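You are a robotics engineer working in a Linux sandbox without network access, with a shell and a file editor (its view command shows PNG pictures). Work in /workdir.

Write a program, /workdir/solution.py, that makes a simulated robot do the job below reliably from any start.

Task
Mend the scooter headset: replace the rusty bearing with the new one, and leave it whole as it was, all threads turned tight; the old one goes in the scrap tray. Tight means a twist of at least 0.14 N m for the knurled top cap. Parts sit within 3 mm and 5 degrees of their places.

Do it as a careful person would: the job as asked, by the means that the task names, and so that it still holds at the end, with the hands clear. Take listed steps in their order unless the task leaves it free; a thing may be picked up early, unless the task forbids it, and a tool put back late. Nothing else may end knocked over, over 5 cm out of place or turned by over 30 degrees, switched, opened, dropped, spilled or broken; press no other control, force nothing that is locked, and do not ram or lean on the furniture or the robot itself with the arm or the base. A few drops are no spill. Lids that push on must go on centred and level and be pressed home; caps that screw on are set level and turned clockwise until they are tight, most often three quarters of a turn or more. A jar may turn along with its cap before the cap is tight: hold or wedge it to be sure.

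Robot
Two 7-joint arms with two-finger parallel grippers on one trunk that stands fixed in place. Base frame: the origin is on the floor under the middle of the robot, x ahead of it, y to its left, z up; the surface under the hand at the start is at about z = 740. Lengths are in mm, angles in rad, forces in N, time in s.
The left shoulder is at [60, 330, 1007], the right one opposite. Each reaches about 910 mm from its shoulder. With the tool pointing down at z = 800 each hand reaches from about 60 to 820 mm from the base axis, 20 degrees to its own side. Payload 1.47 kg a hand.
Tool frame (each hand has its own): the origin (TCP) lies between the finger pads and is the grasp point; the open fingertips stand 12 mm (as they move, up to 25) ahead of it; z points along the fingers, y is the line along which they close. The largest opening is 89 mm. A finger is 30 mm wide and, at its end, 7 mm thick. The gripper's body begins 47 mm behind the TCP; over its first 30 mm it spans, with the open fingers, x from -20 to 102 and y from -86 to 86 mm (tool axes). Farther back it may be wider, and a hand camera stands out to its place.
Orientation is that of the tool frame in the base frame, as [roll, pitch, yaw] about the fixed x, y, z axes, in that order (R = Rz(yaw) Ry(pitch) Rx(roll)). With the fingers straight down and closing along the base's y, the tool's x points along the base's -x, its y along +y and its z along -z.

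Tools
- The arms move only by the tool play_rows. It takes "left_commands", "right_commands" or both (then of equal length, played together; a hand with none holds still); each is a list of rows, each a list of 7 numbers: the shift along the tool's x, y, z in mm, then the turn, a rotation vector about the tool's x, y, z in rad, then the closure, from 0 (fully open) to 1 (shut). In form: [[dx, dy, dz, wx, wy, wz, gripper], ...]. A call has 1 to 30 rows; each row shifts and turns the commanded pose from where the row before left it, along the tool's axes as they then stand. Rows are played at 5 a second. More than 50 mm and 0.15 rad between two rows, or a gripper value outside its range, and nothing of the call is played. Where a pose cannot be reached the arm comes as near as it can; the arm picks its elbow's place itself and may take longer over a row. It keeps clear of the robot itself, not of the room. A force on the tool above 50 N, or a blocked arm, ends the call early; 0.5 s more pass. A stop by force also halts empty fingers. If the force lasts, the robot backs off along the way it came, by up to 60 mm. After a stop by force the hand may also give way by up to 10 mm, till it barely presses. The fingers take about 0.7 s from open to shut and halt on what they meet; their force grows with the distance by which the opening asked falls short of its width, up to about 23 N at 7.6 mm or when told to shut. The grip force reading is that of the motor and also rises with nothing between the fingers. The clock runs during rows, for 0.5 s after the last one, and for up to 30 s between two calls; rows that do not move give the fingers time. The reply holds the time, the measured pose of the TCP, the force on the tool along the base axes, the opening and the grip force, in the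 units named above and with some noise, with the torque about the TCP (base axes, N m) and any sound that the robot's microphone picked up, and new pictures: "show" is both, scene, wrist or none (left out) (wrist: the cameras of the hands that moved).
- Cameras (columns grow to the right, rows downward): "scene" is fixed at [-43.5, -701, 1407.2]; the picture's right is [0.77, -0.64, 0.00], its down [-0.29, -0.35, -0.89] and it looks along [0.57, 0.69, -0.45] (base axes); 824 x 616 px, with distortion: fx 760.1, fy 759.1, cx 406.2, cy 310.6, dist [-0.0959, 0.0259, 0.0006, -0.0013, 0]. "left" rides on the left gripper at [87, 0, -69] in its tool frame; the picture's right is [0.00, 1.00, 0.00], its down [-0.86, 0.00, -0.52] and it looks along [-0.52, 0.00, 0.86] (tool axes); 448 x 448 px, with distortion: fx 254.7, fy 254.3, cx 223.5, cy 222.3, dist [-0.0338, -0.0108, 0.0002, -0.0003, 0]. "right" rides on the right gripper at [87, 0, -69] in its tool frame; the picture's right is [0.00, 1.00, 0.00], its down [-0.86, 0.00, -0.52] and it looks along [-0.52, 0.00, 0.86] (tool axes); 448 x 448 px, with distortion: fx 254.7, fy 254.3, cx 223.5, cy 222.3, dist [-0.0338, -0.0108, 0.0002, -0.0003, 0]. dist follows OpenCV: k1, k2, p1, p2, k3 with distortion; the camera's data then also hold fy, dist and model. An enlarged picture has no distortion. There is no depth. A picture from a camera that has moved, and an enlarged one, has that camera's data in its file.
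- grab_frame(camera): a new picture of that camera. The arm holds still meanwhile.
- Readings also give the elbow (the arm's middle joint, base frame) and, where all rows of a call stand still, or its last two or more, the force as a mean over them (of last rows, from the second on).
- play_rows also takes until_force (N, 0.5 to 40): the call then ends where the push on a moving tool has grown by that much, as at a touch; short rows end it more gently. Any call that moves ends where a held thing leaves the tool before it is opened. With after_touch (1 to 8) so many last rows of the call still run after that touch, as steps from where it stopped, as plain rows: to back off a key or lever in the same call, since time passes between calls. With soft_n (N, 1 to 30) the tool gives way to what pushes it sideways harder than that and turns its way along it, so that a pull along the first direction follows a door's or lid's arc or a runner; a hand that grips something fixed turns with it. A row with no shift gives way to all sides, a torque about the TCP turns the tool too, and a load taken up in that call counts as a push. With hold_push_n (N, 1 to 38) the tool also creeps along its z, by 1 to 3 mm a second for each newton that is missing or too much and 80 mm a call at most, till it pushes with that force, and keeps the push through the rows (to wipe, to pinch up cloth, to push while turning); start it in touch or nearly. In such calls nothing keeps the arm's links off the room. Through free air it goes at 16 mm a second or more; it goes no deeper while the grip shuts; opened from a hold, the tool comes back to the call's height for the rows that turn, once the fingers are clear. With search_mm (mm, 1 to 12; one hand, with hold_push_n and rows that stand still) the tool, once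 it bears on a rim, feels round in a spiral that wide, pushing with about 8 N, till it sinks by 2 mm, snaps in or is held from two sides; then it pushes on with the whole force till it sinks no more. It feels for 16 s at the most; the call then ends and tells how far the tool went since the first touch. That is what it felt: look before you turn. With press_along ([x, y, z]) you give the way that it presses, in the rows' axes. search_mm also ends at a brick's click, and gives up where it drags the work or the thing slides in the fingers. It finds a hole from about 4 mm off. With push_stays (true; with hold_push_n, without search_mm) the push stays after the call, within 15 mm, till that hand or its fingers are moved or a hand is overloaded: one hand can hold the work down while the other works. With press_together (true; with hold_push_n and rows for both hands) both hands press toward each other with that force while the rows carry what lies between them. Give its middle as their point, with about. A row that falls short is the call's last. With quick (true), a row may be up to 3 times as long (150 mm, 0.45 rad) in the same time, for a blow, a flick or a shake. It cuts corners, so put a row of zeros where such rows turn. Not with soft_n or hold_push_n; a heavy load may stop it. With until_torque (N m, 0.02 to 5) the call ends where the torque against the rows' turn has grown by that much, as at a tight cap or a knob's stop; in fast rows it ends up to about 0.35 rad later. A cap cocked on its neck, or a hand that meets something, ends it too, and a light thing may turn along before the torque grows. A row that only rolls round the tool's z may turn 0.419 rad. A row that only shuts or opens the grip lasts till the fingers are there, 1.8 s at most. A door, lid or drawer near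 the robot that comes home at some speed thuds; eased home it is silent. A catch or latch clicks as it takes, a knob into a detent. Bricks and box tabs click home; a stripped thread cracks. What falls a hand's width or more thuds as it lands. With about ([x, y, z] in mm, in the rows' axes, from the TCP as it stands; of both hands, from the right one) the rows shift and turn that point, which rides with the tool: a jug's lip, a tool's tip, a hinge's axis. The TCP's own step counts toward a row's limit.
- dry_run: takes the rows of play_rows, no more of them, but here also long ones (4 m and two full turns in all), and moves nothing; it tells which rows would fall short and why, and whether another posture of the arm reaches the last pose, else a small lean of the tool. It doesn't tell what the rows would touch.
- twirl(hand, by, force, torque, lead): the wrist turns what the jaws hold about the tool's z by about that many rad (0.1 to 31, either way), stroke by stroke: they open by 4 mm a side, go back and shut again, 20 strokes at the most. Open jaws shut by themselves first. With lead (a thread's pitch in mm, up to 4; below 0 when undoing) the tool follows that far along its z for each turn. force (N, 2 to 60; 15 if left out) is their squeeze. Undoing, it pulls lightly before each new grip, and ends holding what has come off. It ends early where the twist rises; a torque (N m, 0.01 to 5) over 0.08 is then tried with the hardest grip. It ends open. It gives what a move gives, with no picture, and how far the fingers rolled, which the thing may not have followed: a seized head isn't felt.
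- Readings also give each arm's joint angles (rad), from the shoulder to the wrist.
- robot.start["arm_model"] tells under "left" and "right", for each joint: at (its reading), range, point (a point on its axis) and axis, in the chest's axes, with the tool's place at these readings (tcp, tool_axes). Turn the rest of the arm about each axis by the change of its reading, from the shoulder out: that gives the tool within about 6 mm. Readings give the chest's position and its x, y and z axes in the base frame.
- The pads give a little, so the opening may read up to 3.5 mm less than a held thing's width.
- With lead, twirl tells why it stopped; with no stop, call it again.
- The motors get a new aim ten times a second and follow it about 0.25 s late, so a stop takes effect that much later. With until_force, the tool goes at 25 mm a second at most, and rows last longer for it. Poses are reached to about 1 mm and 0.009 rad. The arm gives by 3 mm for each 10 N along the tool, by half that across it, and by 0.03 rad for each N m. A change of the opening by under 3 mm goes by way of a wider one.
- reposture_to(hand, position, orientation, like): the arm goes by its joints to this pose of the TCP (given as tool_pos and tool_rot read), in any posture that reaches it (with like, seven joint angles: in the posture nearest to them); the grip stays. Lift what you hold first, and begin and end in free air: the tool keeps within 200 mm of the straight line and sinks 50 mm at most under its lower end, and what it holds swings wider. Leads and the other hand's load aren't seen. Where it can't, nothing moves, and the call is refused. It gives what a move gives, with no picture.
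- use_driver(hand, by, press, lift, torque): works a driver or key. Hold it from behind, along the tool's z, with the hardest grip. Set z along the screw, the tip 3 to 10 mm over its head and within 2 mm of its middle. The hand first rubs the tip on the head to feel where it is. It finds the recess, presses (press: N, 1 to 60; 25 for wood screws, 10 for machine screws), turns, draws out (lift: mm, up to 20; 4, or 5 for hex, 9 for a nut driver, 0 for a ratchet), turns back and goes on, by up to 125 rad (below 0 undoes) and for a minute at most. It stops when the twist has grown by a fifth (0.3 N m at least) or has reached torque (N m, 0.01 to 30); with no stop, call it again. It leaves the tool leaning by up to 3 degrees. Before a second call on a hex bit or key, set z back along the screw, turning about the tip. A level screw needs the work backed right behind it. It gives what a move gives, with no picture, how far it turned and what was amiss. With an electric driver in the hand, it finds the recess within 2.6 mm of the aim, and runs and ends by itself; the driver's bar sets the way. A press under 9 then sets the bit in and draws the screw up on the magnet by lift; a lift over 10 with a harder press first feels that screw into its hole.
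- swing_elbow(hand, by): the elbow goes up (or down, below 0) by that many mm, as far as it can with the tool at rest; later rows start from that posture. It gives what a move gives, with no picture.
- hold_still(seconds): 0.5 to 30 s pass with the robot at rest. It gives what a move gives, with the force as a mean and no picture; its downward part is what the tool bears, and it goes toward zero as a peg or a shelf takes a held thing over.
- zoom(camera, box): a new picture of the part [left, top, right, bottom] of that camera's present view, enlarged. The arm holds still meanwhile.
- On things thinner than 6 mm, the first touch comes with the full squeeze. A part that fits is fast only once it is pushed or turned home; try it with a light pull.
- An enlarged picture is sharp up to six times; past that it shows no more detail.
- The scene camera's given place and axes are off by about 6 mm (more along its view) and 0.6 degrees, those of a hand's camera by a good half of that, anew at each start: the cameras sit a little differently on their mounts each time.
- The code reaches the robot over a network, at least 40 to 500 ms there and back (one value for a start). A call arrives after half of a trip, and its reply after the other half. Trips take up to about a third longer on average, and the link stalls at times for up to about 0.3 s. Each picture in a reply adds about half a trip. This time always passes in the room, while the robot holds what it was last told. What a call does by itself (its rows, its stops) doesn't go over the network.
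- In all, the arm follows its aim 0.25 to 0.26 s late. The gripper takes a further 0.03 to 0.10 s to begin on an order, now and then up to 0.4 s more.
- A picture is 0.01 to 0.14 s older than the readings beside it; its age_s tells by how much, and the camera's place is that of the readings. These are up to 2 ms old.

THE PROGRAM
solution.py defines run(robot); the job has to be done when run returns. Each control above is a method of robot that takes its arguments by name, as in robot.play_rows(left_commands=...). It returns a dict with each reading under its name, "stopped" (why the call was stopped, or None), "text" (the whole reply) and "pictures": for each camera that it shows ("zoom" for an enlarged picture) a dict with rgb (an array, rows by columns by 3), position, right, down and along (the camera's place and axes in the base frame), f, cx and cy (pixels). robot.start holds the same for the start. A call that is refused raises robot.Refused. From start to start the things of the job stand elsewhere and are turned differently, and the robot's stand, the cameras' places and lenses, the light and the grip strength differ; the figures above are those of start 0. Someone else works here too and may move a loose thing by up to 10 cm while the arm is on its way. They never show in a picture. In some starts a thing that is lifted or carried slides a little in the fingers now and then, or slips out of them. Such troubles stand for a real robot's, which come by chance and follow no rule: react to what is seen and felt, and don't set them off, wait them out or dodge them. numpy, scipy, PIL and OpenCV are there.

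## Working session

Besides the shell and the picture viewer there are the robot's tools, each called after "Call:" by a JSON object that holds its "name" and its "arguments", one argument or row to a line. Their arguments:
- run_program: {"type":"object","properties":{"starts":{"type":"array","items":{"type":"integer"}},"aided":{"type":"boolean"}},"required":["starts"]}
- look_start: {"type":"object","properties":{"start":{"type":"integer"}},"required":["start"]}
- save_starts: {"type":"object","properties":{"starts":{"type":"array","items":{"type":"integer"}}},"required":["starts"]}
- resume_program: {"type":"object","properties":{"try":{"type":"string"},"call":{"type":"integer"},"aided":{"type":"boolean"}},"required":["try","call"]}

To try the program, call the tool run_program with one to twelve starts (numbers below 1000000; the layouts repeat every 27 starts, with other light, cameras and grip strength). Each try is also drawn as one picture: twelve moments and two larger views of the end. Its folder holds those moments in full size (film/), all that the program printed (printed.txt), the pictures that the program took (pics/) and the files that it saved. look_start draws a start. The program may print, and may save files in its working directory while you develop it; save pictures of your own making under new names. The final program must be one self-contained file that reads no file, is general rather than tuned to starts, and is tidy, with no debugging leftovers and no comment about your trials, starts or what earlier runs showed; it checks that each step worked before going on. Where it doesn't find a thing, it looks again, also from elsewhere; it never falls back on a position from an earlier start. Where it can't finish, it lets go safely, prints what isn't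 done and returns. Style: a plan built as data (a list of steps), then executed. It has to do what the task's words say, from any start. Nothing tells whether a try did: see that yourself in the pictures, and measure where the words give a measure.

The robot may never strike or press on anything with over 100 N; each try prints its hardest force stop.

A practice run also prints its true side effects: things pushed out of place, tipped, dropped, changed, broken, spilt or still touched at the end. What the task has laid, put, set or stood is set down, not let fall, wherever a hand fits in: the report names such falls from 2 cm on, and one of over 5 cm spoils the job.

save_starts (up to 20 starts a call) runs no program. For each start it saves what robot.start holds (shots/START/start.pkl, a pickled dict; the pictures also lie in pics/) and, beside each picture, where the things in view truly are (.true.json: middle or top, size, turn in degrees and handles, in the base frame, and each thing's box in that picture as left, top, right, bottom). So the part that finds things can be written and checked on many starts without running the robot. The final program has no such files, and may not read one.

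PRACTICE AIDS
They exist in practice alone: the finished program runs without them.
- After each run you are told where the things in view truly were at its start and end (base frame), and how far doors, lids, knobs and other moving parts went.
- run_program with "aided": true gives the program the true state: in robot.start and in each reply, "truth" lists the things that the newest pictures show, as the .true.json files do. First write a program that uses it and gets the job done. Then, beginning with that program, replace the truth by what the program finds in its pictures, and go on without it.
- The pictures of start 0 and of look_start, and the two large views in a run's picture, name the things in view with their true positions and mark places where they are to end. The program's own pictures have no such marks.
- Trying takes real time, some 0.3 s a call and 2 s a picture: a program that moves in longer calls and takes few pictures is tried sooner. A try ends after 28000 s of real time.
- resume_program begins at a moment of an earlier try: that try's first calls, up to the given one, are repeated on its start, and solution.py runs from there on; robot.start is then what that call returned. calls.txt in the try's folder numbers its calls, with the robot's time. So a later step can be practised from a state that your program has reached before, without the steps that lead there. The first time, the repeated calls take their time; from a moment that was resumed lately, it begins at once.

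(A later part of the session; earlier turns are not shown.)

```bash
cd /workdir && ls && wc -l main.py dev.py && sed -n 1,420p main.py
```

```text
dev.py
drops.py
falls.pkl
geo.py
ik.py
lg.py
lib0.py
main.py
main_v1.py
main_v2.py
mont.py
mounts.pkl
p3.py
pics
proto.py
runs
scen_drop.py
shots
shots.py
solution.py
start0
summ.py
t1.py
t10.py
t11.py
t2.py
t3.py
t4.py
t5.py
t6.py
t7.py
t8.py
t9.py
v3a.py
v3b.py
view
vis.py
 1404 main.py
   66 dev.py
 1470 total
"""Replace the rusty bearing of a scooter headset and put the headset together again.

The right hand does the work. It holds each ring by the lower corners of its pads with the tool
leaning 45 degrees, so that the fingers reach down beside the steerer and the hand's camera looks
straight down through the ring. A part that has fallen or been moved is sought, stood upright and
taken again. Lengths are in mm and angles in degrees unless stated otherwise.
"""
import math
from collections import namedtuple
from functools import lru_cache
from itertools import product

import cv2
import numpy as np
from scipy.optimize import least_squares, minimize
from scipy.spatial.transform import Rotation

# ---------------------------------------------------------------- ways to hold things

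# corner: where on the fingertips' edge (tool x) the part is pinched
# play: how much wider than the part the fingers open
Hold = namedtuple('Hold', 'width lean corner play')


def corner_hold(width, lean, play=18):
    """A hold with the lowest corners of the pads."""
    return Hold(width, lean, -15 * max(-1, min(1, lean / 25)), play)


# ---------------------------------------------------------------- the things of the job

Colour = namedtuple('Colour', 'hue spread saturation value')
ORANGE = Colour(24, 9, (0.74, 2), (0.15, 2))
ANY_ORANGE = Colour(24, 13, (0.64, 2), (0.15, 2))
YELLOW = Colour(42, 8, (0.63, 2), (0.2, 2))
VIOLET = Colour(275, 28, (0.3, 2), (0.1, 2))
NAVY = Colour(219, 20, (0.35, 2), (0.1, 2))
GREEN = Colour(115, 42, (0.25, 2), (0.1, 2))
RED = Colour(1, 11, (0.48, 2), (0.12, 2))
RUST = Colour(20, 12, (0.2, 0.8), (0.04, 0.42))
BLACK = Colour(0, 360, (-1, 0.42), (-1, 0.28))
STEEL = Colour(0, 360, (-1, 0.26), (0.2, 2))

# body: height of the piece that is held (the cap's stem comes under it)
# seat: height of the part's top over the steerer's top when it is in place
# grip: how far under its top the fingers take it
# band: inner and outer radius of its coloured face
# edges: (radius, height over its top) of the circles seen from above
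# underside: (radii, half width, contrast) of a circle that shows only when it is upside down
Part = namedtuple('Part', 'name hold height body seat grip colour band edges underside', defaults=(None,))
RING = corner_hold(35.4, 45)
SPACER_EDGES = ((17.8, 0), (15.25, 0), (14.55, -0.8))
BEARING_EDGES = ((20.75, 0), (19.8, 0), (17.7, 0), (16.55, 0))
CAP = Part('top cap', corner_hold(38, 20), 26, 14, 15, 9.5, STEEL, (0, 17), ((17.2, 0), (18.7, -1.2)),
           ((4.5,), 2.5, 0.2))
CLAMP = Part('bar clamp', corner_hold(40, 45), 40, 40, 1, 20, ORANGE, (15, 20), ((20.25, 0), (15.55, 0)))
PURPLE = Part('purple spacer', RING, 9.7, 9.7, -39, 7.9, VIOLET, (14.7, 17.7), SPACER_EDGES)
GOLD = Part('gold spacer', RING, 9.7, 9.7, -48.7, 7.9, YELLOW, (14.7, 17.7), SPACER_EDGES)
COVER = Part('dust cover', corner_hold(48, 45), 10.6, 10.6, -58.4, 9.2, BLACK, (16, 23.5), ((24.2, -4), (14.6, -1)),
             ((18.6, 19, 19.4, 19.8), 0.5, 0.07))
BLUE = Part('centring ring', corner_hold(37, 45), 9, 9, -65, 5, NAVY, (14.7, 18.5), ((18.55, 0), (14.7, 0)),
            ((16.4, 16.8, 17.2), 0.4, 0.035))
OLD = Part('rusty bearing', corner_hold(41.5, 45), 9, 9, -71, 4.8, RUST, (16.6, 20.7), BEARING_EDGES)
NEW = Part('new bearing', corner_hold(41.5, 45), 9, 9, -71, 5.3, GREEN, (17.7, 19.8), BEARING_EDGES)
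STEERER_EDGES = ((5.6, -1), (13.05, -1), (14.3, -2.3))
STEERER_WIDTH = 28.4
LUGS = 13                         # the clamp's lugs stand out this far
THREAD_PITCH = 1.0
TIGHT = 0.14                      # N m

# Places near the scooter are given to its side (toward the robot), to its rear and over the board.
BOARD_DROP = 305                  # the board lies this far under the steerer's top
BOARD_SIDES, BOARD_ENDS, BOARD_THICK = (-85, 235), (-350, 510), 12
STAND = 10                        # height of the new bearing's stand
TRAY_SIZE, TRAY_RIM, TRAY_FLOOR = (100, 130), 25, 4
ROW = 150                         # parts are laid out this far to the side
# Blocks: their spans to the side, to the rear and in height, and a radius that is added all round.
SCOOTER = [((0, 0), (0, 0), (0, 240), 26), ((0, 0), (-35, 35), (0, 112), 24), ((-38, 38), (-50, 50), (0, 30), 0),
           *[((-16, 16), (back, back + 25), (165 - 1.4 * back - 45, 225 - 1.4 * back), 0) for back in (10, 35, 60)],
           *[((-50, 50), (back, back + 50), (34 + 0.176 * back, 70 + 0.176 * back), 0) for back in range(68, 360, 50)],
           ((-38, 38), (365, 490), (0, 140), 0), ((-22, 22), (350, 490), (0, 182), 0)]
# The hand stays near the board: the leaflet stands behind it and a wall beyond its front end.
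OUT_OF_BOUNDS = [((-900, -200), (-900, 900), (-50, 300), 0), ((-900, 900), (-900, -505), (-50, 900), 0)]

# ---------------------------------------------------------------- the robot

SHOULDER = np.array([60.0, -330.0, 1007.0])
UPPER_ARM, FOREARM = 298, 385
WRIST_BACK = 247                  # from the TCP back to the wrist
EASY_POSTURE = [0.5, 0.1, 0.0, 1.7, 0.8, 1.25, -1.55]
LEFT_REST = dict(position=[261, 220, 1384], orientation=[math.pi, 0, math.pi],
                 like=[0.5, -0.1, 0, 0.7, 0, 2.54, -2.64])
LOOKOUTS = ((400, -150, 1200), (510, -140, 1180), (400, 0, 1200), (480, -300, 1200))
OPEN = 89
STROKE = 120                      # turn of the cap with one grip
LEANS = (-30, -15, 0, 20, 45, 60, 70)
LEAN_LIMITS = (-45, 70)           # what the board allows when a part is laid down
TOPPLE = 115                      # turned this far, an upside-down part falls the right way up

UP = np.array([0.0, 0.0, 1.0])


class Mishap(Exception):
    """A step did not go as meant; it may be tried again."""


def unit(heading):
    angle = np.radians(heading)
    return np.stack([np.cos(angle), np.sin(angle), 0 * angle], -1)


def bearing_of(vector):
    return math.degrees(math.atan2(vector[1], vector[0]))


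def angle_between(a, b):
    return math.degrees(math.acos(np.clip(a @ b / np.linalg.norm(a) / np.linalg.norm(b), -1, 1)))


def wrap(angle):
    return (angle + 180) % 360 - 180


def in_wrist_range(heading):
    """The same heading within the one turn that the wrist can go through."""
    return wrap(heading - 35) + 35


def at_height(point, z):
    return np.array([point[0], point[1], z], float)


def apart(a, b):
    return math.hypot(a[0] - b[0], a[1] - b[1])


def attitude(heading, tilt, spin=0):
    """The axes of a thing that is spun about its own axis and then tilted toward heading."""
    return Rotation.from_euler('ZYZ', [heading, tilt, spin], degrees=True).as_matrix()


AROUND = unit(np.arange(0, 360, 5.0))


# ---------------------------------------------------------------- seeing

# How a loose part lies: the middle of its body, its own upward axis, the way of the clamp's lugs,
# and whether that is known well enough to take it straight to the headset.
Rest = namedtuple('Rest', 'middle axis lugs sure', defaults=(UP, None, False))


class View:
    """A picture with its camera, corrected by how the camera really sits on its mount."""

    def __init__(self, picture, mount=np.zeros(6)):
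        self.picture = picture
        self.rgb = np.asarray(picture['rgb'], np.float32) / 255
        self.focal = np.array([picture['f'], picture.get('fy', picture['f'])])
        self.middle = np.array([picture['cx'], picture['cy']])
        self.distortion = np.array(picture.get('dist', np.zeros(5)), float)
        self.given_axes = np.array([picture['right'], picture['down'], picture['along']], float).T
        self.given_position = np.array(picture['position'], float)
        self.position = self.given_position + self.given_axes @ mount[:3]
        self.axes = self.given_axes @ Rotation.from_rotvec(mount[3:]).as_matrix()

    def pixels(self, points):
        local = (points - self.position) @ self.axes
        flat = np.clip(local[..., :2] / np.maximum(local[..., 2:], 1), -1.3, 1.3)
        x, y = flat[..., 0], flat[..., 1]
        k1, k2, p1, p2 = self.distortion[:4]
        r2 = x * x + y * y
        gain = 1 + k1 * r2 + k2 * r2 * r2
        bent = np.stack([x * gain + 2 * p1 * x * y + p2 * (r2 + 2 * x * x),
                         y * gain + 2 * p2 * x * y + p1 * (r2 + 2 * y * y)], -1)
        return bent * self.focal + self.middle

    def ray(self, pixel):
        flat = ((np.array(pixel) - self.middle) / self.focal).reshape(1, 1, 2)
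        way = self.axes @ np.append(cv2.undistortPoints(flat, np.eye(3), self.distortion), 1)
        return way / np.linalg.norm(way)

    def in_line(self, point, z):
        """The place at height z that is seen where point is."""
        return self.position + (point - self.position) * (z - self.position[2]) / (point[2] - self.position[2])

    def sample(self, image, points):
        pixels = self.pixels(points).astype(np.float32)
        values = cv2.remap(image, pixels.reshape(-1, pixels.shape[-2], 2), None, cv2.INTER_LINEAR)
        return values.reshape(pixels.shape[:-1] + image.shape[2:])

    def likeness(self, colour):
        """How much each pixel has that colour, from 0 to 1."""
        hue, saturation, value = cv2.split(cv2.cvtColor(cv2.blur(self.rgb, (2, 2)), cv2.COLOR_RGB2HSV))
        like = np.clip((colour.spread - np.abs(wrap(hue - colour.hue))) / 5 + 0.5, 0, 1)
        for channel, (low, high) in ((saturation, colour.saturation), (value, colour.value)):
            like *= np.clip(np.minimum(channel - low, high - channel) / 0.08 + 0.5, 0, 1)
        return like

    def ground_plan(self, colour, middle, reach):
        """The likeness laid out on the level plane through middle, 1 mm a cell; and the cells' places."""
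        steps = np.arange(-reach, reach + 1.0)
        places = middle + np.stack(np.meshgrid(steps, steps, [0.0]), -1)[:, :, 0]
        return self.sample(self.likeness(colour), places), places

    def contrast(self, centres, radii, half):
        """The step in colour across level circles, in every direction."""
        inner, outer = (self.sample(self.rgb, centres[..., None, :] + r[..., None, None] * AROUND)
                        for r in (radii - half, radii + half))
        return np.linalg.norm(np.sqrt(outer) - np.sqrt(inner), axis=-1)


def spots(view, part, guess, reach):
    """(score, place) for the places within reach of guess that look like the part, the best first."""
    colour, radius = part.colour, np.hypot(*np.mgrid[-40:41, -40:41])
    if part is CAP:
        wood = np.median(cv2.cvtColor(view.rgb, cv2.COLOR_RGB2HSV)[..., 1])
        colour = colour._replace(saturation=(-1, 0.82 * wood))
    inner, margin = (0, 10) if part in (CAP, CLAMP) else (part.band[0], 3)
    face = (radius >= inner) & (radius <= part.band[1])
    outside = np.abs(radius - part.hold.width / 2 - margin - 2) < 2
    bore = radius < inner - 4
    kernel = face / face.sum() - outside / outside.sum() - bore / max(bore.sum(), 1)
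    plan, places = view.ground_plan(colour, guess, reach + 40)
    score, places = cv2.filter2D(plan, -1, kernel.astype(np.float32))[40:-40, 40:-40], places[40:-40, 40:-40]
    found = []
    while score.max() > (0.55 if part is CAP else 0.3):
        best = np.unravel_index(np.argmax(score), score.shape)
        found.append((float(score[best]), places[best]))
        score[np.linalg.norm(places - places[best], axis=-1) < 35] = 0
    return found


def fit_circles(view, guess, edges, span, depth):
    """The top centre of a level part with these edges, and the share of them that is seen.

    It is sought within span of guess sideways and within depth along the line of sight.
    """
    steps = np.arange(-span, span + 0.01, 0.5)
    sight = (guess - view.position) / (guess - view.position)[2]
    grid = guess + np.stack(np.meshgrid(steps, steps, [0.0]), -1).reshape(-1, 3)
    grid = (grid[:, None] + np.arange(-depth, depth + 0.01, 2.0)[:, None] * sight).reshape(-1, 3)
    score = sum(np.minimum(view.contrast(grid + height * UP, np.array(radius), 0.4), 0.15).mean(-1)
                for radius, height in edges)
    centre = grid[np.argmax(score)]
    radii, heights = np.repeat(np.array(edges, float), len(AROUND), axis=0).T

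    def misses(top):
        hits = view.position + rays * ((top[2] + heights - view.position[2]) / rays[:, 2])[:, None]
        return np.linalg.norm(hits[:, :2] - top[:2], axis=1) - radii

    for window in (0.7, 0.5):
        offsets = np.arange(-window, window + 0.01, 0.05)
        profile = np.hstack([view.contrast(centre + height * UP, radius + offsets, 0.3)
                             for radius, height in edges])
        peak = profile.max(0)
        crest = np.maximum(profile - 0.7 * peak, 0) + 1e-9
        found = radii + offsets @ crest / crest.sum(0)
        rays = centre + heights[:, None] * UP + found[:, None] * np.tile(AROUND, (len(edges), 1)) - view.position
        weights = np.clip(peak / 0.1, 0, 1) * (peak > np.maximum(profile[0], profile[-1]))
        centre = least_squares(lambda top: np.append(weights * misses(top), (top[2] - guess[2]) / (3 * depth + 0.1)),
                               centre, loss='soft_l1', f_scale=0.08).x
    return centre, float(np.mean((weights > 0.4) & (np.abs(misses(centre)) < 0.25)))


def solve_mount(views, centres):
    """The camera's seat that makes one fixed point of its sightings; the point; the worst miss."""
    seen = [(centre - view.position) @ view.axes for view, centre in zip(views, centres)]

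    def misses(x):
        turn = Rotation.from_rotvec(x[3:6]).as_matrix()
        rows = [x[:3] / 3, x[3:6] / 0.004]
        for view, local in zip(views, seen):
            miss = ((x[6:] - view.given_position) @ view.given_axes - x[:3]) @ turn - local
            sight = local / np.linalg.norm(local)
            rows.append((miss - 0.85 * sight * (miss @ sight)) / 0.15)
        return np.concatenate(rows)

    answer = least_squares(misses, np.append(np.zeros(6), centres[0]), x_scale='jac')
    return answer.x[:6], answer.x[6:], 0.15 * np.abs(answer.fun[6:]).max()


def clamp_ray(view):
    """The line of sight to the largest orange patch, or None."""
    count, _, stats, middles = cv2.connectedComponentsWithStats((view.likeness(ORANGE) > 0.5).astype(np.uint8))
    if count < 2 or stats[1:, cv2.CC_STAT_AREA].max() < 60:
        return None
    return view.position, view.ray(middles[1 + np.argmax(stats[1:, cv2.CC_STAT_AREA])])


def crossing(first, second):
    """Where two lines come nearest, and how near."""
    (a, u), (b, v) = first, second
    s, t = np.linalg.lstsq(np.stack([u, -v], 1), b - a, rcond=None)[0]
    return (a + s * u + b + t * v) / 2, np.linalg.norm(a + s * u - b - t * v)


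def lug_heading(view, top):
    """The way in which the clamp's two lugs point."""
    ways = unit(np.arange(0, 360, 0.25))
    points = top - 3 * UP + np.linspace(25, 30, 6)[:, None, None] * ways
    orange = (view.sample(view.likeness(ANY_ORANGE), points) > 0.5).mean(0) > 0.5
    rough = bearing_of(orange @ ways)
    turns = wrap(np.arange(0, 360, 0.25) - rough)
    turns = turns[orange & (np.abs(turns) < 35)]
    if len(turns) < 60 or not 28 < np.ptp(turns) < 55:
        raise Mishap("the clamp's lugs are not to be seen")
    return wrap(rough + (turns.min() + turns.max()) / 2)


def tray_corners(view, guess, reach):
    """The corners of the tray's rim, or None unless its whole outline is seen."""
    plan, places = view.ground_plan(RED, guess, reach)
    mask = cv2.morphologyEx((plan > 0.5).astype(np.uint8), cv2.MORPH_OPEN, np.ones((3, 3)))
    count, labels, stats, _ = cv2.connectedComponentsWithStats(mask)
    large = [label for label in range(1, count) if stats[label, cv2.CC_STAT_AREA] > 400]
    if not large:
        return None
    box = cv2.minAreaRect(places[np.isin(labels, large)][:, :2].astype(np.float32))
    if np.abs(np.sort(box[1]) - TRAY_SIZE).max() > 16:
        return None
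    return np.array([at_height(corner, guess[2]) for corner in cv2.boxPoints(box)])


def ring_of(radius, *heights):
    return np.vstack([radius * AROUND[::3] + height * UP for height in heights])


# The clamp in its own frame (x along the lugs) as convex pieces: corners, shade, place in depth.
UNKNOWN, PAINT, BOLT = range(3)
CLAMP_PIECES = [(ring_of(20.25, -20, 20), PAINT, (0, 0, 0)),
                (np.array(list(product((19, 32), (-9.7, 9.7), (-20, 20)))), PAINT, (26, 0, 0)),
                *[(ring_of(15, z), UNKNOWN, (0, 0, z)) for z in (-20, 20)],
                *[(ring_of(4.3, -10, -14)[:, [0, 2, 1]] + (26, 0, z), BOLT, (26, -12, 0)) for z in (-10, 10)],
                *[(ring_of(2.4, 10)[:, [0, 2, 1]] + (26, 0, z), BOLT, (26, 10, 0)) for z in (-10, 10)]]
# The ways in which it can lie: tilt, spin and the height of its middle.
CLAMP_RESTS = ((0, 0, 20), (180, 0, 20), (90, 70, 20), (90, -70, 20), (90, 0, 32), (90, 180, 20))


def clamp_rest(view, guess, ground):
    """How the clamp lies near guess, by its outline and its bolts; or None."""
    scale = 2 * np.linalg.norm(guess - view.position) / view.focal[0]
    dark = BLACK._replace(saturation=(-1, 0.62), value=(-1, 0.55 * np.median(view.rgb.max(-1))))
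    paint, bolts = (cv2.resize(view.likeness(colour), None, fx=scale, fy=scale, interpolation=cv2.INTER_AREA)
                    for colour in (ANY_ORANGE, dark))

    def misfit(values, tilt, spin, height):
        middle, axes = at_height(values, ground + height), attitude(values[2], tilt, spin)
        eye, drawing = (view.position - middle) @ axes, np.zeros(paint.shape, np.uint8)
        for corners, shade, _ in sorted(CLAMP_PIECES, key=lambda piece: -np.linalg.norm(eye - piece[2])):
            pixels = (view.pixels(middle + corners @ axes.T) * scale * 8).astype(np.int32)
            cv2.fillConvexPoly(drawing, cv2.convexHull(pixels), shade, shift=3)
        gain = (2 * paint[drawing == PAINT] - 1).sum() + 4 * (bolts[drawing == BOLT] - 0.3).sum()
        return -gain / max(paint.sum(), 2500)

    fits = []
    for way in CLAMP_RESTS:
        starts = [at_height(guess - 3 * attitude(heading, *way[:2])[:, 0], heading) for heading in range(0, 360, 15)]
        for start in sorted(starts, key=lambda values: misfit(values, *way))[:4]:
            search = dict(initial_simplex=np.vstack([start, start + np.diag([3, 3, 8])]), xatol=0.3, fatol=0.01)
            fit = minimize(misfit, start, way, method='Nelder-Mead', options=search)
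            fits.append((fit.fun, tuple(fit.x), way))
    miss, values, (tilt, spin, height) = min(fits)
    axes = attitude(values[2], tilt, spin)
    return Rest(at_height(values, ground + height), axes[:, 2], axes[:, 0]) if miss < -0.45 else None


def cap_rest(view, guess, ground):
    """How the cap lies near guess, by the rims of its head: level, keeled over or on its rim; or None."""
    sight = view.position - guess
    shades = cv2.GaussianBlur(np.sqrt(view.rgb), (0, 0), 0.3 * view.focal[0] / np.linalg.norm(sight))
    grid = np.array([[(x, y, 0.0)] for x, y in product(range(-12, 13), repeat=2)])

    def fit(heading, tilt, height):
        middles, axes = view.in_line(guess, ground + height) + grid, attitude(heading, tilt)
        ways, axis = AROUND[::2] @ axes.T, axes[:, 2]
        near = math.copysign(CAP.body / 2, sight @ axis) * axis
        shown = ways @ sight > 0
        rims = np.vstack([near + 18.6 * ways, 18.6 * ways[shown] - near])
        across = np.cross(np.cross(axis, np.vstack([ways, ways[shown]])), sight)
        across *= 0.7 / np.linalg.norm(across, axis=1, keepdims=True)
        inner, outer = (view.sample(shades, middles + rims + sign * across) for sign in (-1, 1))
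        score = (np.minimum(np.linalg.norm(outer - inner, axis=-1) / 0.08, 1) - 0.35).sum(-1) / len(ways)
        return score.max(), Rest(middles[np.argmax(score), 0], axis)

    score, rest = max(fit(0, 0, 19), fit(0, 0, 7), key=lambda result: result[0])
    if score < 0.82:
        tumbled = [fit(heading, *way) for heading in range(0, 360, 10) for way in ((41, 17.7), (90, 19))]
        score, rest = max((score, rest), *tumbled, key=lambda result: result[0])
    if abs(rest.axis[2]) < 0.1:
        ends = view.sample(view.rgb, rest.middle + np.array([[[-13], [13]]]) * rest.axis).max(-1)[0]
        rest = rest._replace(axis=rest.axis * (1 if ends[0] < ends[1] else -1))
    return rest if score > 0.5 else None


def upside_down(view, part, top, lugs):
    if part is CLAMP:
        heads = np.array(list(product((23.5, 25, 27, 28.5), (11.5, 12.3, 13.1), (-10,))))
        right, left = (view.sample(view.rgb, (top + heads * (1, side, 1) @ attitude(bearing_of(lugs), 0).T)[None])
                       for side in (-1, 1))
        return (left @ (1, 0, -0.8)).mean() < (right @ (1, 0, -0.8)).mean()
    if part.underside is None:
        return False
    radii, half, contrast = part.underside
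    return np.median(view.contrast(top, np.array(radii), half), axis=-1).max() > contrast


def make_out(view, part, guess, ground):
    """How the part rests on the ground near guess, or None if it is not there."""
    found = spots(view, part, view.in_line(guess, ground + min(part.height, 28)), 30)
    if not found:
        return None
    rough, lugs = found[0][1], None
    if part in (CAP, CLAMP):
        rest = (cap_rest if part is CAP else clamp_rest)(view, rough, ground)
        if rest is None or abs(rest.axis[2]) < 0.9:
            return rest
        rough, lugs = view.in_line(rest.middle + part.body / 2 * UP, ground + part.height), rest.lugs
    top, share = fit_circles(view, rough, part.edges, 3, 14)
    if share < 0.25:
        top = rough
```

```bash
cd /workdir && sed -n 420,900p main.py
```

```text
        top = rough
    if upside_down(view, part, top, lugs):
        return Rest(view.in_line(top, ground + part.body) - part.body / 2 * UP, -UP, lugs)
    raised = part.height < 20 and share > 0.4 and top[2] > ground + part.height + 0.6 * STAND
    level = ground + part.height + (STAND if raised else 0)
    sure = share > 0.4 and abs(top[2] - level) < 5 and (part is not CLAMP or angle_between(view.position - top, UP) < 15)
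    return Rest(view.in_line(top, level) - part.body / 2 * UP, UP, lugs, sure)


# ---------------------------------------------------------------- moving

def fingertip(opening):
    """How far the fingertips stand ahead of the TCP; they swing on links as they close."""
    return math.sqrt(55 ** 2 - (opening / 2 - 9) ** 2) - 29.94


def pinch(hold):
    """The point of the pads that takes the part, in the tool's frame."""
    return np.array([hold.corner, 0.0, fingertip(hold.width)])


class Place(namedtuple('Place', 'hold point heading')):
    """Where the hand is: the pinch of a hold at a point, with the fingers leaning toward heading."""

    @property
    def axes(self):
        (c, s), (cl, sl) = ((math.cos(a), math.sin(a)) for a in np.radians([self.heading, self.hold.lean]))
        return np.array([[c * cl, s, c * sl], [s * cl, -c, s * sl], [sl, 0, -cl]])

    @property
    def pose(self):
        axes = self.axes
        return self.point - axes @ pinch(self.hold), axes

    def moved(self, by):
        return self._replace(point=self.point + by)

    def at_height(self, z):
        return self._replace(point=at_height(self.point, z))


def path(places, step):
    """The places after the first with more between them, at most step and 8 degrees apart."""
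    found = []
    for a, b in zip(places, places[1:]):
        shift, turn, lean = b.point - a.point, b.heading - a.heading, b.hold.lean - a.hold.lean
        count = max(1, math.ceil(max(np.linalg.norm(shift) / step, math.hypot(turn, lean) / 7.9)))
        found += [Place(b.hold._replace(lean=a.hold.lean + lean * share), a.point + shift * share, a.heading + turn * share)
                  for share in np.linspace(0, 1, count + 1)[1:]]
    return found


@lru_cache
def hand_outline(opening):
    """Balls (x, y, z, radius) in the tool's frame: the fingers, the body, the camera and the wrist."""
    half, tip = opening / 2, fingertip(opening)
    finger = [*[(x, half + 3.5, tip - 4, 4.5) for x in (-11, 0, 11)], *[(x, half + 5, tip - 20, 8) for x in (-7, 7)]]
    body = [(0, half + 13, -25, 17), (0, 0.6 * half + 38, -52, 20), (0, 35, -88, 32)]
    middle = [(88, 0, -72, 20), (55, 0, -92, 20), (0, 0, -125, 43), (0, 0, -185, 45), (0, 0, -WRIST_BACK, 58)]
    return np.array([(x, side * y, z, r) for x, y, z, r in finger + body for side in (-1, 1)] + middle)


FINGER_BALLS = 10


def wrist_and_elbow(place):
    """Where the wrist is, and about where the elbow is when it is up."""
    position, axes = place.pose
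    wrist = position - WRIST_BACK * axes[:, 2]
    span = np.linalg.norm(wrist - SHOULDER)
    bend = math.acos(np.clip((UPPER_ARM ** 2 + span ** 2 - FOREARM ** 2) / (2 * UPPER_ARM * span), -1, 1))
    rise = math.asin((wrist - SHOULDER)[2] / span) + bend
    return wrist, SHOULDER + UPPER_ARM * (math.cos(rise) * unit(bearing_of(wrist - SHOULDER)) + math.sin(rise) * UP)


def arm_outline(place):
    """Balls (x, y, z, radius) in the base frame that cover the open hand and the forearm."""
    position, axes = place.pose
    balls = hand_outline(round(min(place.hold.width + place.hold.play, OPEN)))
    wrist, elbow = wrist_and_elbow(place)
    return np.vstack([np.column_stack([position + balls[:, :3] @ axes.T, balls[:, 3]]),
                      *[[*(wrist + share * (elbow - wrist)), 55] for share in (0.25, 0.5, 0.75)]])


def strain(place):
    """A cost for how near the arm comes to its limits there."""
    wrist, elbow = wrist_and_elbow(place)
    span, skew = np.linalg.norm(wrist - SHOULDER), place.heading - bearing_of(wrist - SHOULDER)
    bend = angle_between(wrist - elbow, place.axes[:, 2])
    return (2 * max(0, 290 - span) + 3 * max(0, span - 670) + 2 * max(0, 30 - bend) + 2 * max(0, bend - 115)
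            + 3 * max(0, abs(skew) - 135))


class Hand:
    """The right hand with its camera."""

    def __init__(self, robot):
        self.robot = robot
        self.state = robot.start
        self.closure = 0.0
        self.load = None          # the part in the fingers
        self.load_width = 0
        self.hold = RING          # how it is held
        self.lost = None          # the part that has just slipped
        self.mount = np.zeros(6)
        self.lens = View(robot.start['pictures']['right'])
        self.eye = (self.lens.position - self.position) @ self.axes
        self.eye_axes = self.axes.T @ self.lens.axes

    @property
    def position(self):
        return np.array(self.state['right_tool_pos'], float)

    @property
    def axes(self):
        return Rotation.from_euler('xyz', self.state['right_tool_rot']).as_matrix()

    @property
    def heading(self):
        return in_wrist_range(bearing_of(self.axes[:, 1]) + 90)

    @property
    def force(self):
        return np.array(self.state.get('right_mean force', self.state['right_ft_force']), float)

    @property
    def twist(self):
        return self.state['right_wrist_torque'][2]

    @property
    def opening(self):
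        return self.state['right_grip_width']

    @property
    def wound_up(self):
        joints = self.state['right_joint angles']
        return abs(joints[2]) > 0.7 or abs(joints[4]) > 2.1 or joints[5] < -0.3

    def point(self, hold):
        return self.position + self.axes @ pinch(hold)

    def place(self, hold):
        ahead = self.axes[:, 2]
        lean = math.degrees(math.atan2(ahead @ unit(self.heading), -ahead[2]))
        return Place(hold._replace(lean=lean), self.point(hold), self.heading)

    def rows_to(self, poses, longest=1):
        rows, (position, axes) = [], (self.position, self.axes)
        for next_position, next_axes in poses:
            shift, turn = next_position - position, Rotation.from_matrix(axes.T @ next_axes).as_rotvec()
            count = 1 + int(max(np.linalg.norm(shift) / 49, np.linalg.norm(turn) / 0.149) / longest)
            for i in range(count):
                now = axes @ Rotation.from_rotvec(turn * i / count).as_matrix()
                rows.append([*(shift @ now / count).tolist(), *(turn / count).tolist(), self.closure])
            position, axes = next_position, next_axes
        return rows

    def still(self, count):
        return [[0, 0, 0, 0, 0, 0, self.closure]] * count

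    def play(self, rows, **limit):
        """Plays the rows and tells why they stopped, if they did."""
        for first in range(0, len(rows), 30):
            self.state = self.robot.play_rows(right_commands=rows[first:first + 30], **limit)
            stopped = self.state['stopped']
            if self.load and (self.opening < self.load_width - 3.5 or 'left the tool' in (stopped or '')):
                self.lost, self.load = self.load, None
                raise Mishap(f'the {self.lost.name} slipped in the fingers')
            if stopped:
                return stopped
        return None

    def follow(self, poses, **limit):
        """Goes through the poses and comes to rest; True if the limit on force or twist ended that."""
        stopped = self.play(self.rows_to(poses) + self.still(2), **limit)
        if stopped and 'left the tool' in stopped:
            nearest = np.argmin([np.linalg.norm(position - self.position) + 200 * np.linalg.norm(axes - self.axes)
                                 for position, axes in poses])
            return self.follow(poses[nearest:], **limit)
        if stopped:
            self.play(self.still(2))
            if not limit or 'asked' not in stopped:
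                raise Mishap(f'the arm was stopped ({stopped})')
        elif np.linalg.norm(self.position - poses[-1][0]) > 8:
            raise Mishap('the arm fell short of its aim')
        return bool(stopped)

    def move(self, *places, step=40, **limit):
        return self.follow([place.pose for place in path([self.place(places[0].hold), *places], step)], **limit)

    def shift(self, by, step=40, **limit):
        shares = np.linspace(0, 1, math.ceil(np.linalg.norm(by) / step + 1e-9) + 1)[1:]
        return self.follow([(self.position + share * by, self.axes) for share in shares], **limit)

    def can_move(self, *places):
        """Whether the arm gets through the places."""
        way = path([self.place(places[0].hold), *places], 40)
        rows = self.rows_to([place.pose for place in way[::-math.ceil(len(way) / 30)][::-1]], longest=10)
        return 'fall short' not in self.robot.dry_run(right_commands=rows)['text']

    def trim(self, place, within=0.6):
        """Takes up the small miss with which a move ends."""
        for _ in range(3):
            miss = place.point - self.point(place.hold)
            if np.linalg.norm(miss) > within:
                self.move(place.moved(-0.4 * miss))

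    def set_opening(self, opening):
        self.load = None
        closure = float(np.clip(1 - opening / OPEN, 0, 1))
        if closure != self.closure:
            self.closure = closure
            self.play(self.still(3))

    def open_for(self, hold):
        self.set_opening(hold.width + hold.play)

    def grasp(self, part, hold, slack=0):
        """Shuts the fingers; True if they halt at the width of the hold."""
        self.set_opening(0)
        if -3.5 - slack < self.opening - hold.width < 2 + slack:
            self.load, self.hold, self.load_width = part, hold, self.opening
        return self.load is part

    def unwind(self, place):
        """Goes to the place by the joints, ending in an easy posture."""
        position, axes = place.pose
        orientation = Rotation.from_matrix(axes).as_euler('xyz')
        self.state = self.robot.reposture_to(hand='right', position=position.tolist(),
                                             orientation=orientation.tolist(), like=EASY_POSTURE)
        self.play(self.still(2))

    def look(self):
        return View(self.robot.grab_frame(camera='right')['pictures']['right'], self.mount)

    def look_at(self, point, size):
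        """An enlarged picture that spans about size around point."""
        self.lens.position, self.lens.axes = self.position + self.axes @ self.eye, self.axes @ self.eye_axes
        edge = min(self.lens.rgb.shape[:2])
        half = np.clip(self.lens.focal[0] * size / 2 / np.linalg.norm(point - self.lens.position), edge / 12, edge / 2)
        middle = np.clip(self.lens.pixels(point), half, edge - half)
        box = [int(value) for value in (*(middle - half), *(middle + half))]
        return View(self.robot.zoom(camera='right', box=box)['pictures']['zoom'], self.mount)


# ---------------------------------------------------------------- the bench

class Bench:
    """What is known of the things on the board."""

    def __init__(self, top):
        self.top = top            # middle of the steerer's top
        self.rear = -90           # heading from the headset to the rear wheel, and of the clamp's lugs
        self.tray = None          # corners of its rim
        self.stand = None         # where the new bearing stood
        self.stack = [OLD, BLUE, COVER, GOLD, PURPLE, CLAMP, CAP]
        self.lying = {}           # the Rest of each loose part

    @property
    def board(self):
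        return self.top[2] - BOARD_DROP

    @property
    def front(self):
        return in_wrist_range(self.rear + 180)

    @property
    def frame(self):
        return np.array([unit(self.rear - 90), unit(self.rear), UP])

    def spot(self, side, back, height=0):
        return at_height(self.top, self.board) + np.array([side, back, height]) @ self.frame

    def local(self, points):
        return (points - at_height(self.top, self.board)) @ self.frame.T

    def seat(self, part):
        return self.top + part.seat * UP

    def carry_height(self, part):
        """Height of the pinch at which the part passes over the headset."""
        over = CAP.seat if CAP in self.stack else 0
        return self.top[2] + over + 14 + max(part.height - part.grip, 12)

    def in_tray(self, point):
        return self.tray is not None and cv2.pointPolygonTest(self.tray[:, :2].astype(np.float32), tuple(point[:2]), False) > 0

    def ground(self, point):
        """The height of what a part at that place stands on."""
        side, back, _ = self.local(point)
        if math.hypot(side, back) < 25:
            return self.top[2]
        on_board = BOARD_SIDES[0] < side < BOARD_SIDES[1] and BOARD_ENDS[0] < back < BOARD_ENDS[1]
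        return self.board + (TRAY_FLOOR if self.in_tray(point) else 0) - (0 if on_board else BOARD_THICK)

    def blocks(self, but=None, low=False):
        """All that is in the way, as rows of the lower corner, the upper corner and the radius."""
        def post(point, radius):
            side, back, height = self.local(point)
            return (side, side), (back, back), (-BOARD_THICK, height), radius

        blocks = SCOOTER + OUT_OF_BOUNDS + [post(self.seat(CAP) if CAP in self.stack else self.top, 20)]
        if low:
            blocks.append((BOARD_SIDES, BOARD_ENDS, (-BOARD_THICK, 0), 0))
        if self.tray is not None:
            blocks += [post(a + share * (b - a), 2) for a, b in zip(self.tray, np.roll(self.tray, 1, axis=0))
                       for share in np.arange(0, 1, 0.1)]
        if self.stand is not None:
            blocks.append(post(self.stand, 18))
        for part, rest in self.lying.items():
            if part is not but:
                level = abs(rest.axis[2]) > 0.9
                top = rest.middle + (part.body / 2 if level else 20) * UP
                blocks.append(post(top, part.hold.width / 2 if level else 26))
                if rest.lugs is not None:
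                    blocks.append(post(top + 24 * at_height(rest.lugs, 0), 12))
        return np.array([[*np.array(spans).T.ravel(), radius] for *spans, radius in blocks])

    def room(self, balls, blocks):
        """The least room between the balls and the blocks."""
        centres = self.local(balls[:, :3])[:, None]
        gaps = np.maximum(np.maximum(blocks[:, :3] - centres, centres - blocks[:, 3:6]), 0)
        sideways = np.maximum(np.hypot(gaps[..., 0], gaps[..., 1]) - blocks[:, 6], 0)
        return (np.hypot(sideways, gaps[..., 2]) - balls[:, 3:]).min()

    def room_at(self, point, but=None):
        """How far the nearest thing on the board is from that place."""
        return self.room(np.array([[*at_height(point, self.board + 2), 0]]), self.blocks(but))

    def bay(self):
        """The free place near the headset over which parts go up and down."""
        def cost(back):
            spot = self.spot(ROW - 10, back, 60)
            crowding = 200 if self.in_tray(spot) else 2 * max(0, 55 - self.room_at(spot))
            return 0.15 * abs(back) + crowding + strain(Place(RING, spot, self.front))

        return self.spot(ROW - 10, min(range(-120, 300, 20), key=cost), 50)


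# ---------------------------------------------------------------- the job

# way_in: the last, straight stretch to the place
Option = namedtuple('Option', 'cost place way_in note', defaults=(np.zeros(3), None))


class Job:
    def __init__(self, robot):
        self.robot = robot
        self.hand = Hand(robot)
        self.bench = None
        self.offset = None        # from the pinch to the held part's top centre, in the tool's frame

    # ------------------------------------------------------------ finding ways

    def clearance(self, places, blocks):
        """The least room that the arm and its load have at these places."""
        balls = [arm_outline(place) for place in places]
        if self.hand.load:
            balls += [[[*place.point, 25]] for place in places]
        return self.bench.room(np.vstack(balls), blocks)

    def route(self, place):
        """The lowest clear way to the place: up, across and down. None if there is none."""
        start, blocks = self.hand.place(place.hold), self.bench.blocks()
        needed = np.clip(self.clearance([place], blocks) - 1, 0, 8)
        lowest = max(start.point[2], place.point[2])
        for height in np.arange(lowest, max(self.bench.top[2] + 110, lowest + 1), 20):
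            way = [start.at_height(height), place.at_height(height), place]
            if self.clearance([way[0], *path(way, 15)], blocks) >= needed:
                return way
        return None

    def travel(self, place):
        way = self.route(place)
        if way is None:
            raise Mishap('there is no clear way for the hand')
        self.hand.move(*way)

    def ease_arm(self):
        """Puts the empty arm back in an easy posture if it has wound itself up."""
        if self.hand.wound_up and not self.hand.load:
            free_air = Place(RING, self.bench.spot(110, 40, BOARD_DROP + 75), self.bench.front)
            self.travel(free_air)
            self.hand.unwind(free_air)

    def go_to_best(self, options, but=None):
        """Goes to where the way in of the best option begins, of those that are clear and in reach."""
        bench, rated = self.bench, []
        blocks = {low: bench.blocks(but, low) for low in (False, True)}
        for option in options:
            cost = option.cost + strain(option.place)
            balls = arm_outline(option.place)[FINGER_BALLS:]
            if cost < option.cost + 250 and (balls[:, 2] - balls[:, 3]).min() > bench.board + 2:
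                sweep = [option.place.moved(-share * option.way_in) for share in (0, 0.2, 0.5, 1)]
                room = bench.room(np.vstack([arm_outline(place) for place in sweep]),
                                  blocks[bool(bench.ground(option.place.point) < bench.board)])
                if room > 1:
                    rated.append((cost + 6 * max(0, 10 - room), option))
        for _, option in sorted(rated, key=lambda entry: entry[0])[:60]:
            way = self.route(option.place.moved(-option.way_in))
            if way and self.hand.can_move(*way, option.place):
                self.hand.move(*way)
                return option
        return None

    # ------------------------------------------------------------ looking round

    def rest_left_arm(self):
        self.hand.state = self.robot.reposture_to(hand='left', **LEFT_REST)
        if np.linalg.norm(np.subtract(self.hand.state['left_tool_pos'], LEFT_REST['position'])) > 30:
            raise Mishap('the left arm is not out of the way')

    def find_headset(self):
        hand, rays = self.hand, []
        lookouts = [Place(RING, np.array(point, float), 90) for point in LOOKOUTS]
        hand.unwind(lookouts[0])
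        for lookout in lookouts:
            hand.move(lookout)
            ray = clamp_ray(hand.look())
            if ray is None:
                continue
            clamps = [point for point, gap in (crossing(ray, other) for other in rays) if gap < 15]
            if clamps:
                break
            rays.append(ray)
        else:
            raise Mishap('the headset is not to be seen')
        guess = clamps[0] + (CAP.seat + CLAMP.height / 2 - 5) * UP
        hand.move(Place(RING, guess + 65 * UP, 90))
        view = hand.look_at(guess, 130)
        for _, rough in spots(view, CAP, guess, 35):
            top, share = fit_circles(view, rough, CAP.edges, 5, 24)
            if share > 0.3:
                break
        else:
            raise Mishap('the top cap is not to be seen')
        self.bench = Bench(top - CAP.seat * UP)
        self.calibrate(CAP)
        self.bench.rear = self.clamp_heading()

    def cap_heading(self, turn):
        return bearing_of(self.bench.top - SHOULDER) + turn

    def calibrate(self, part):
        """Looks at the topmost part from all sides, to learn its place and the camera's seat."""
        hand, bench, pictures = self.hand, self.bench, []
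        mount, centre = hand.mount, bench.seat(part)
        self.ease_arm()
        self.travel(Place(RING, centre + 30 * UP, bench.front))
        for hold, heading in ((RING, bench.front), (CAP.hold, self.cap_heading(50)), (CAP.hold, self.cap_heading(-50)),
                              (RING, self.cap_heading(-55)), (CAP.hold, self.cap_heading(0))):
            hand.move(Place(hold, centre + (22 if hold is RING else 16) * UP, heading))
            pictures.append(hand.look_at(centre, 85).picture)
        for span, depth in ((9, 10), (2, 4), (1, 2)):
            views = [View(picture, mount) for picture in pictures]
            fits = [fit_circles(view, centre, part.edges, span, depth) for view in views]
            mount, centre, miss = solve_mount(views, [fit[0] for fit in fits])
        if miss > 0.9 or min(fit[1] for fit in fits) < 0.25:
            raise Mishap(f'the views of the {part.name} do not agree')
        hand.mount, bench.top = mount, centre - part.seat * UP

    def clamp_heading(self):
        bench = self.bench
        self.travel(Place(RING, bench.top + 40 * UP, bench.front))
        return lug_heading(self.hand.look_at(bench.seat(CLAMP), 90), bench.seat(CLAMP))

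    def find_tray(self):
        bench = self.bench
        for side, back in ((110, 60), (130, -70), (130, 250), (20, 130), (-70, 250)):
            self.travel(Place(RING, bench.spot(side, back, BOARD_DROP + 60), bench.front))
            corners = tray_corners(self.hand.look(), bench.spot(70, 0, TRAY_RIM), 450)
            if corners is not None:
                bench.tray = corners
                return
        raise Mishap('the scrap tray is not to be seen')

    def inspect(self, target, size, rises):
        """A picture of target from one of those heights, from straight above if that can be; or None."""
        bench, options = self.bench, []
        hold, scooter = corner_hold(self.hand.opening, 45, 0), bench.blocks()[:len(SCOOTER)]
        for rise, side, slant, turn in product(rises, (0, 60, -60, 130, -130, 220), (0, 0.3, 0.8), (0, -30, -60, -90, 30)):
```

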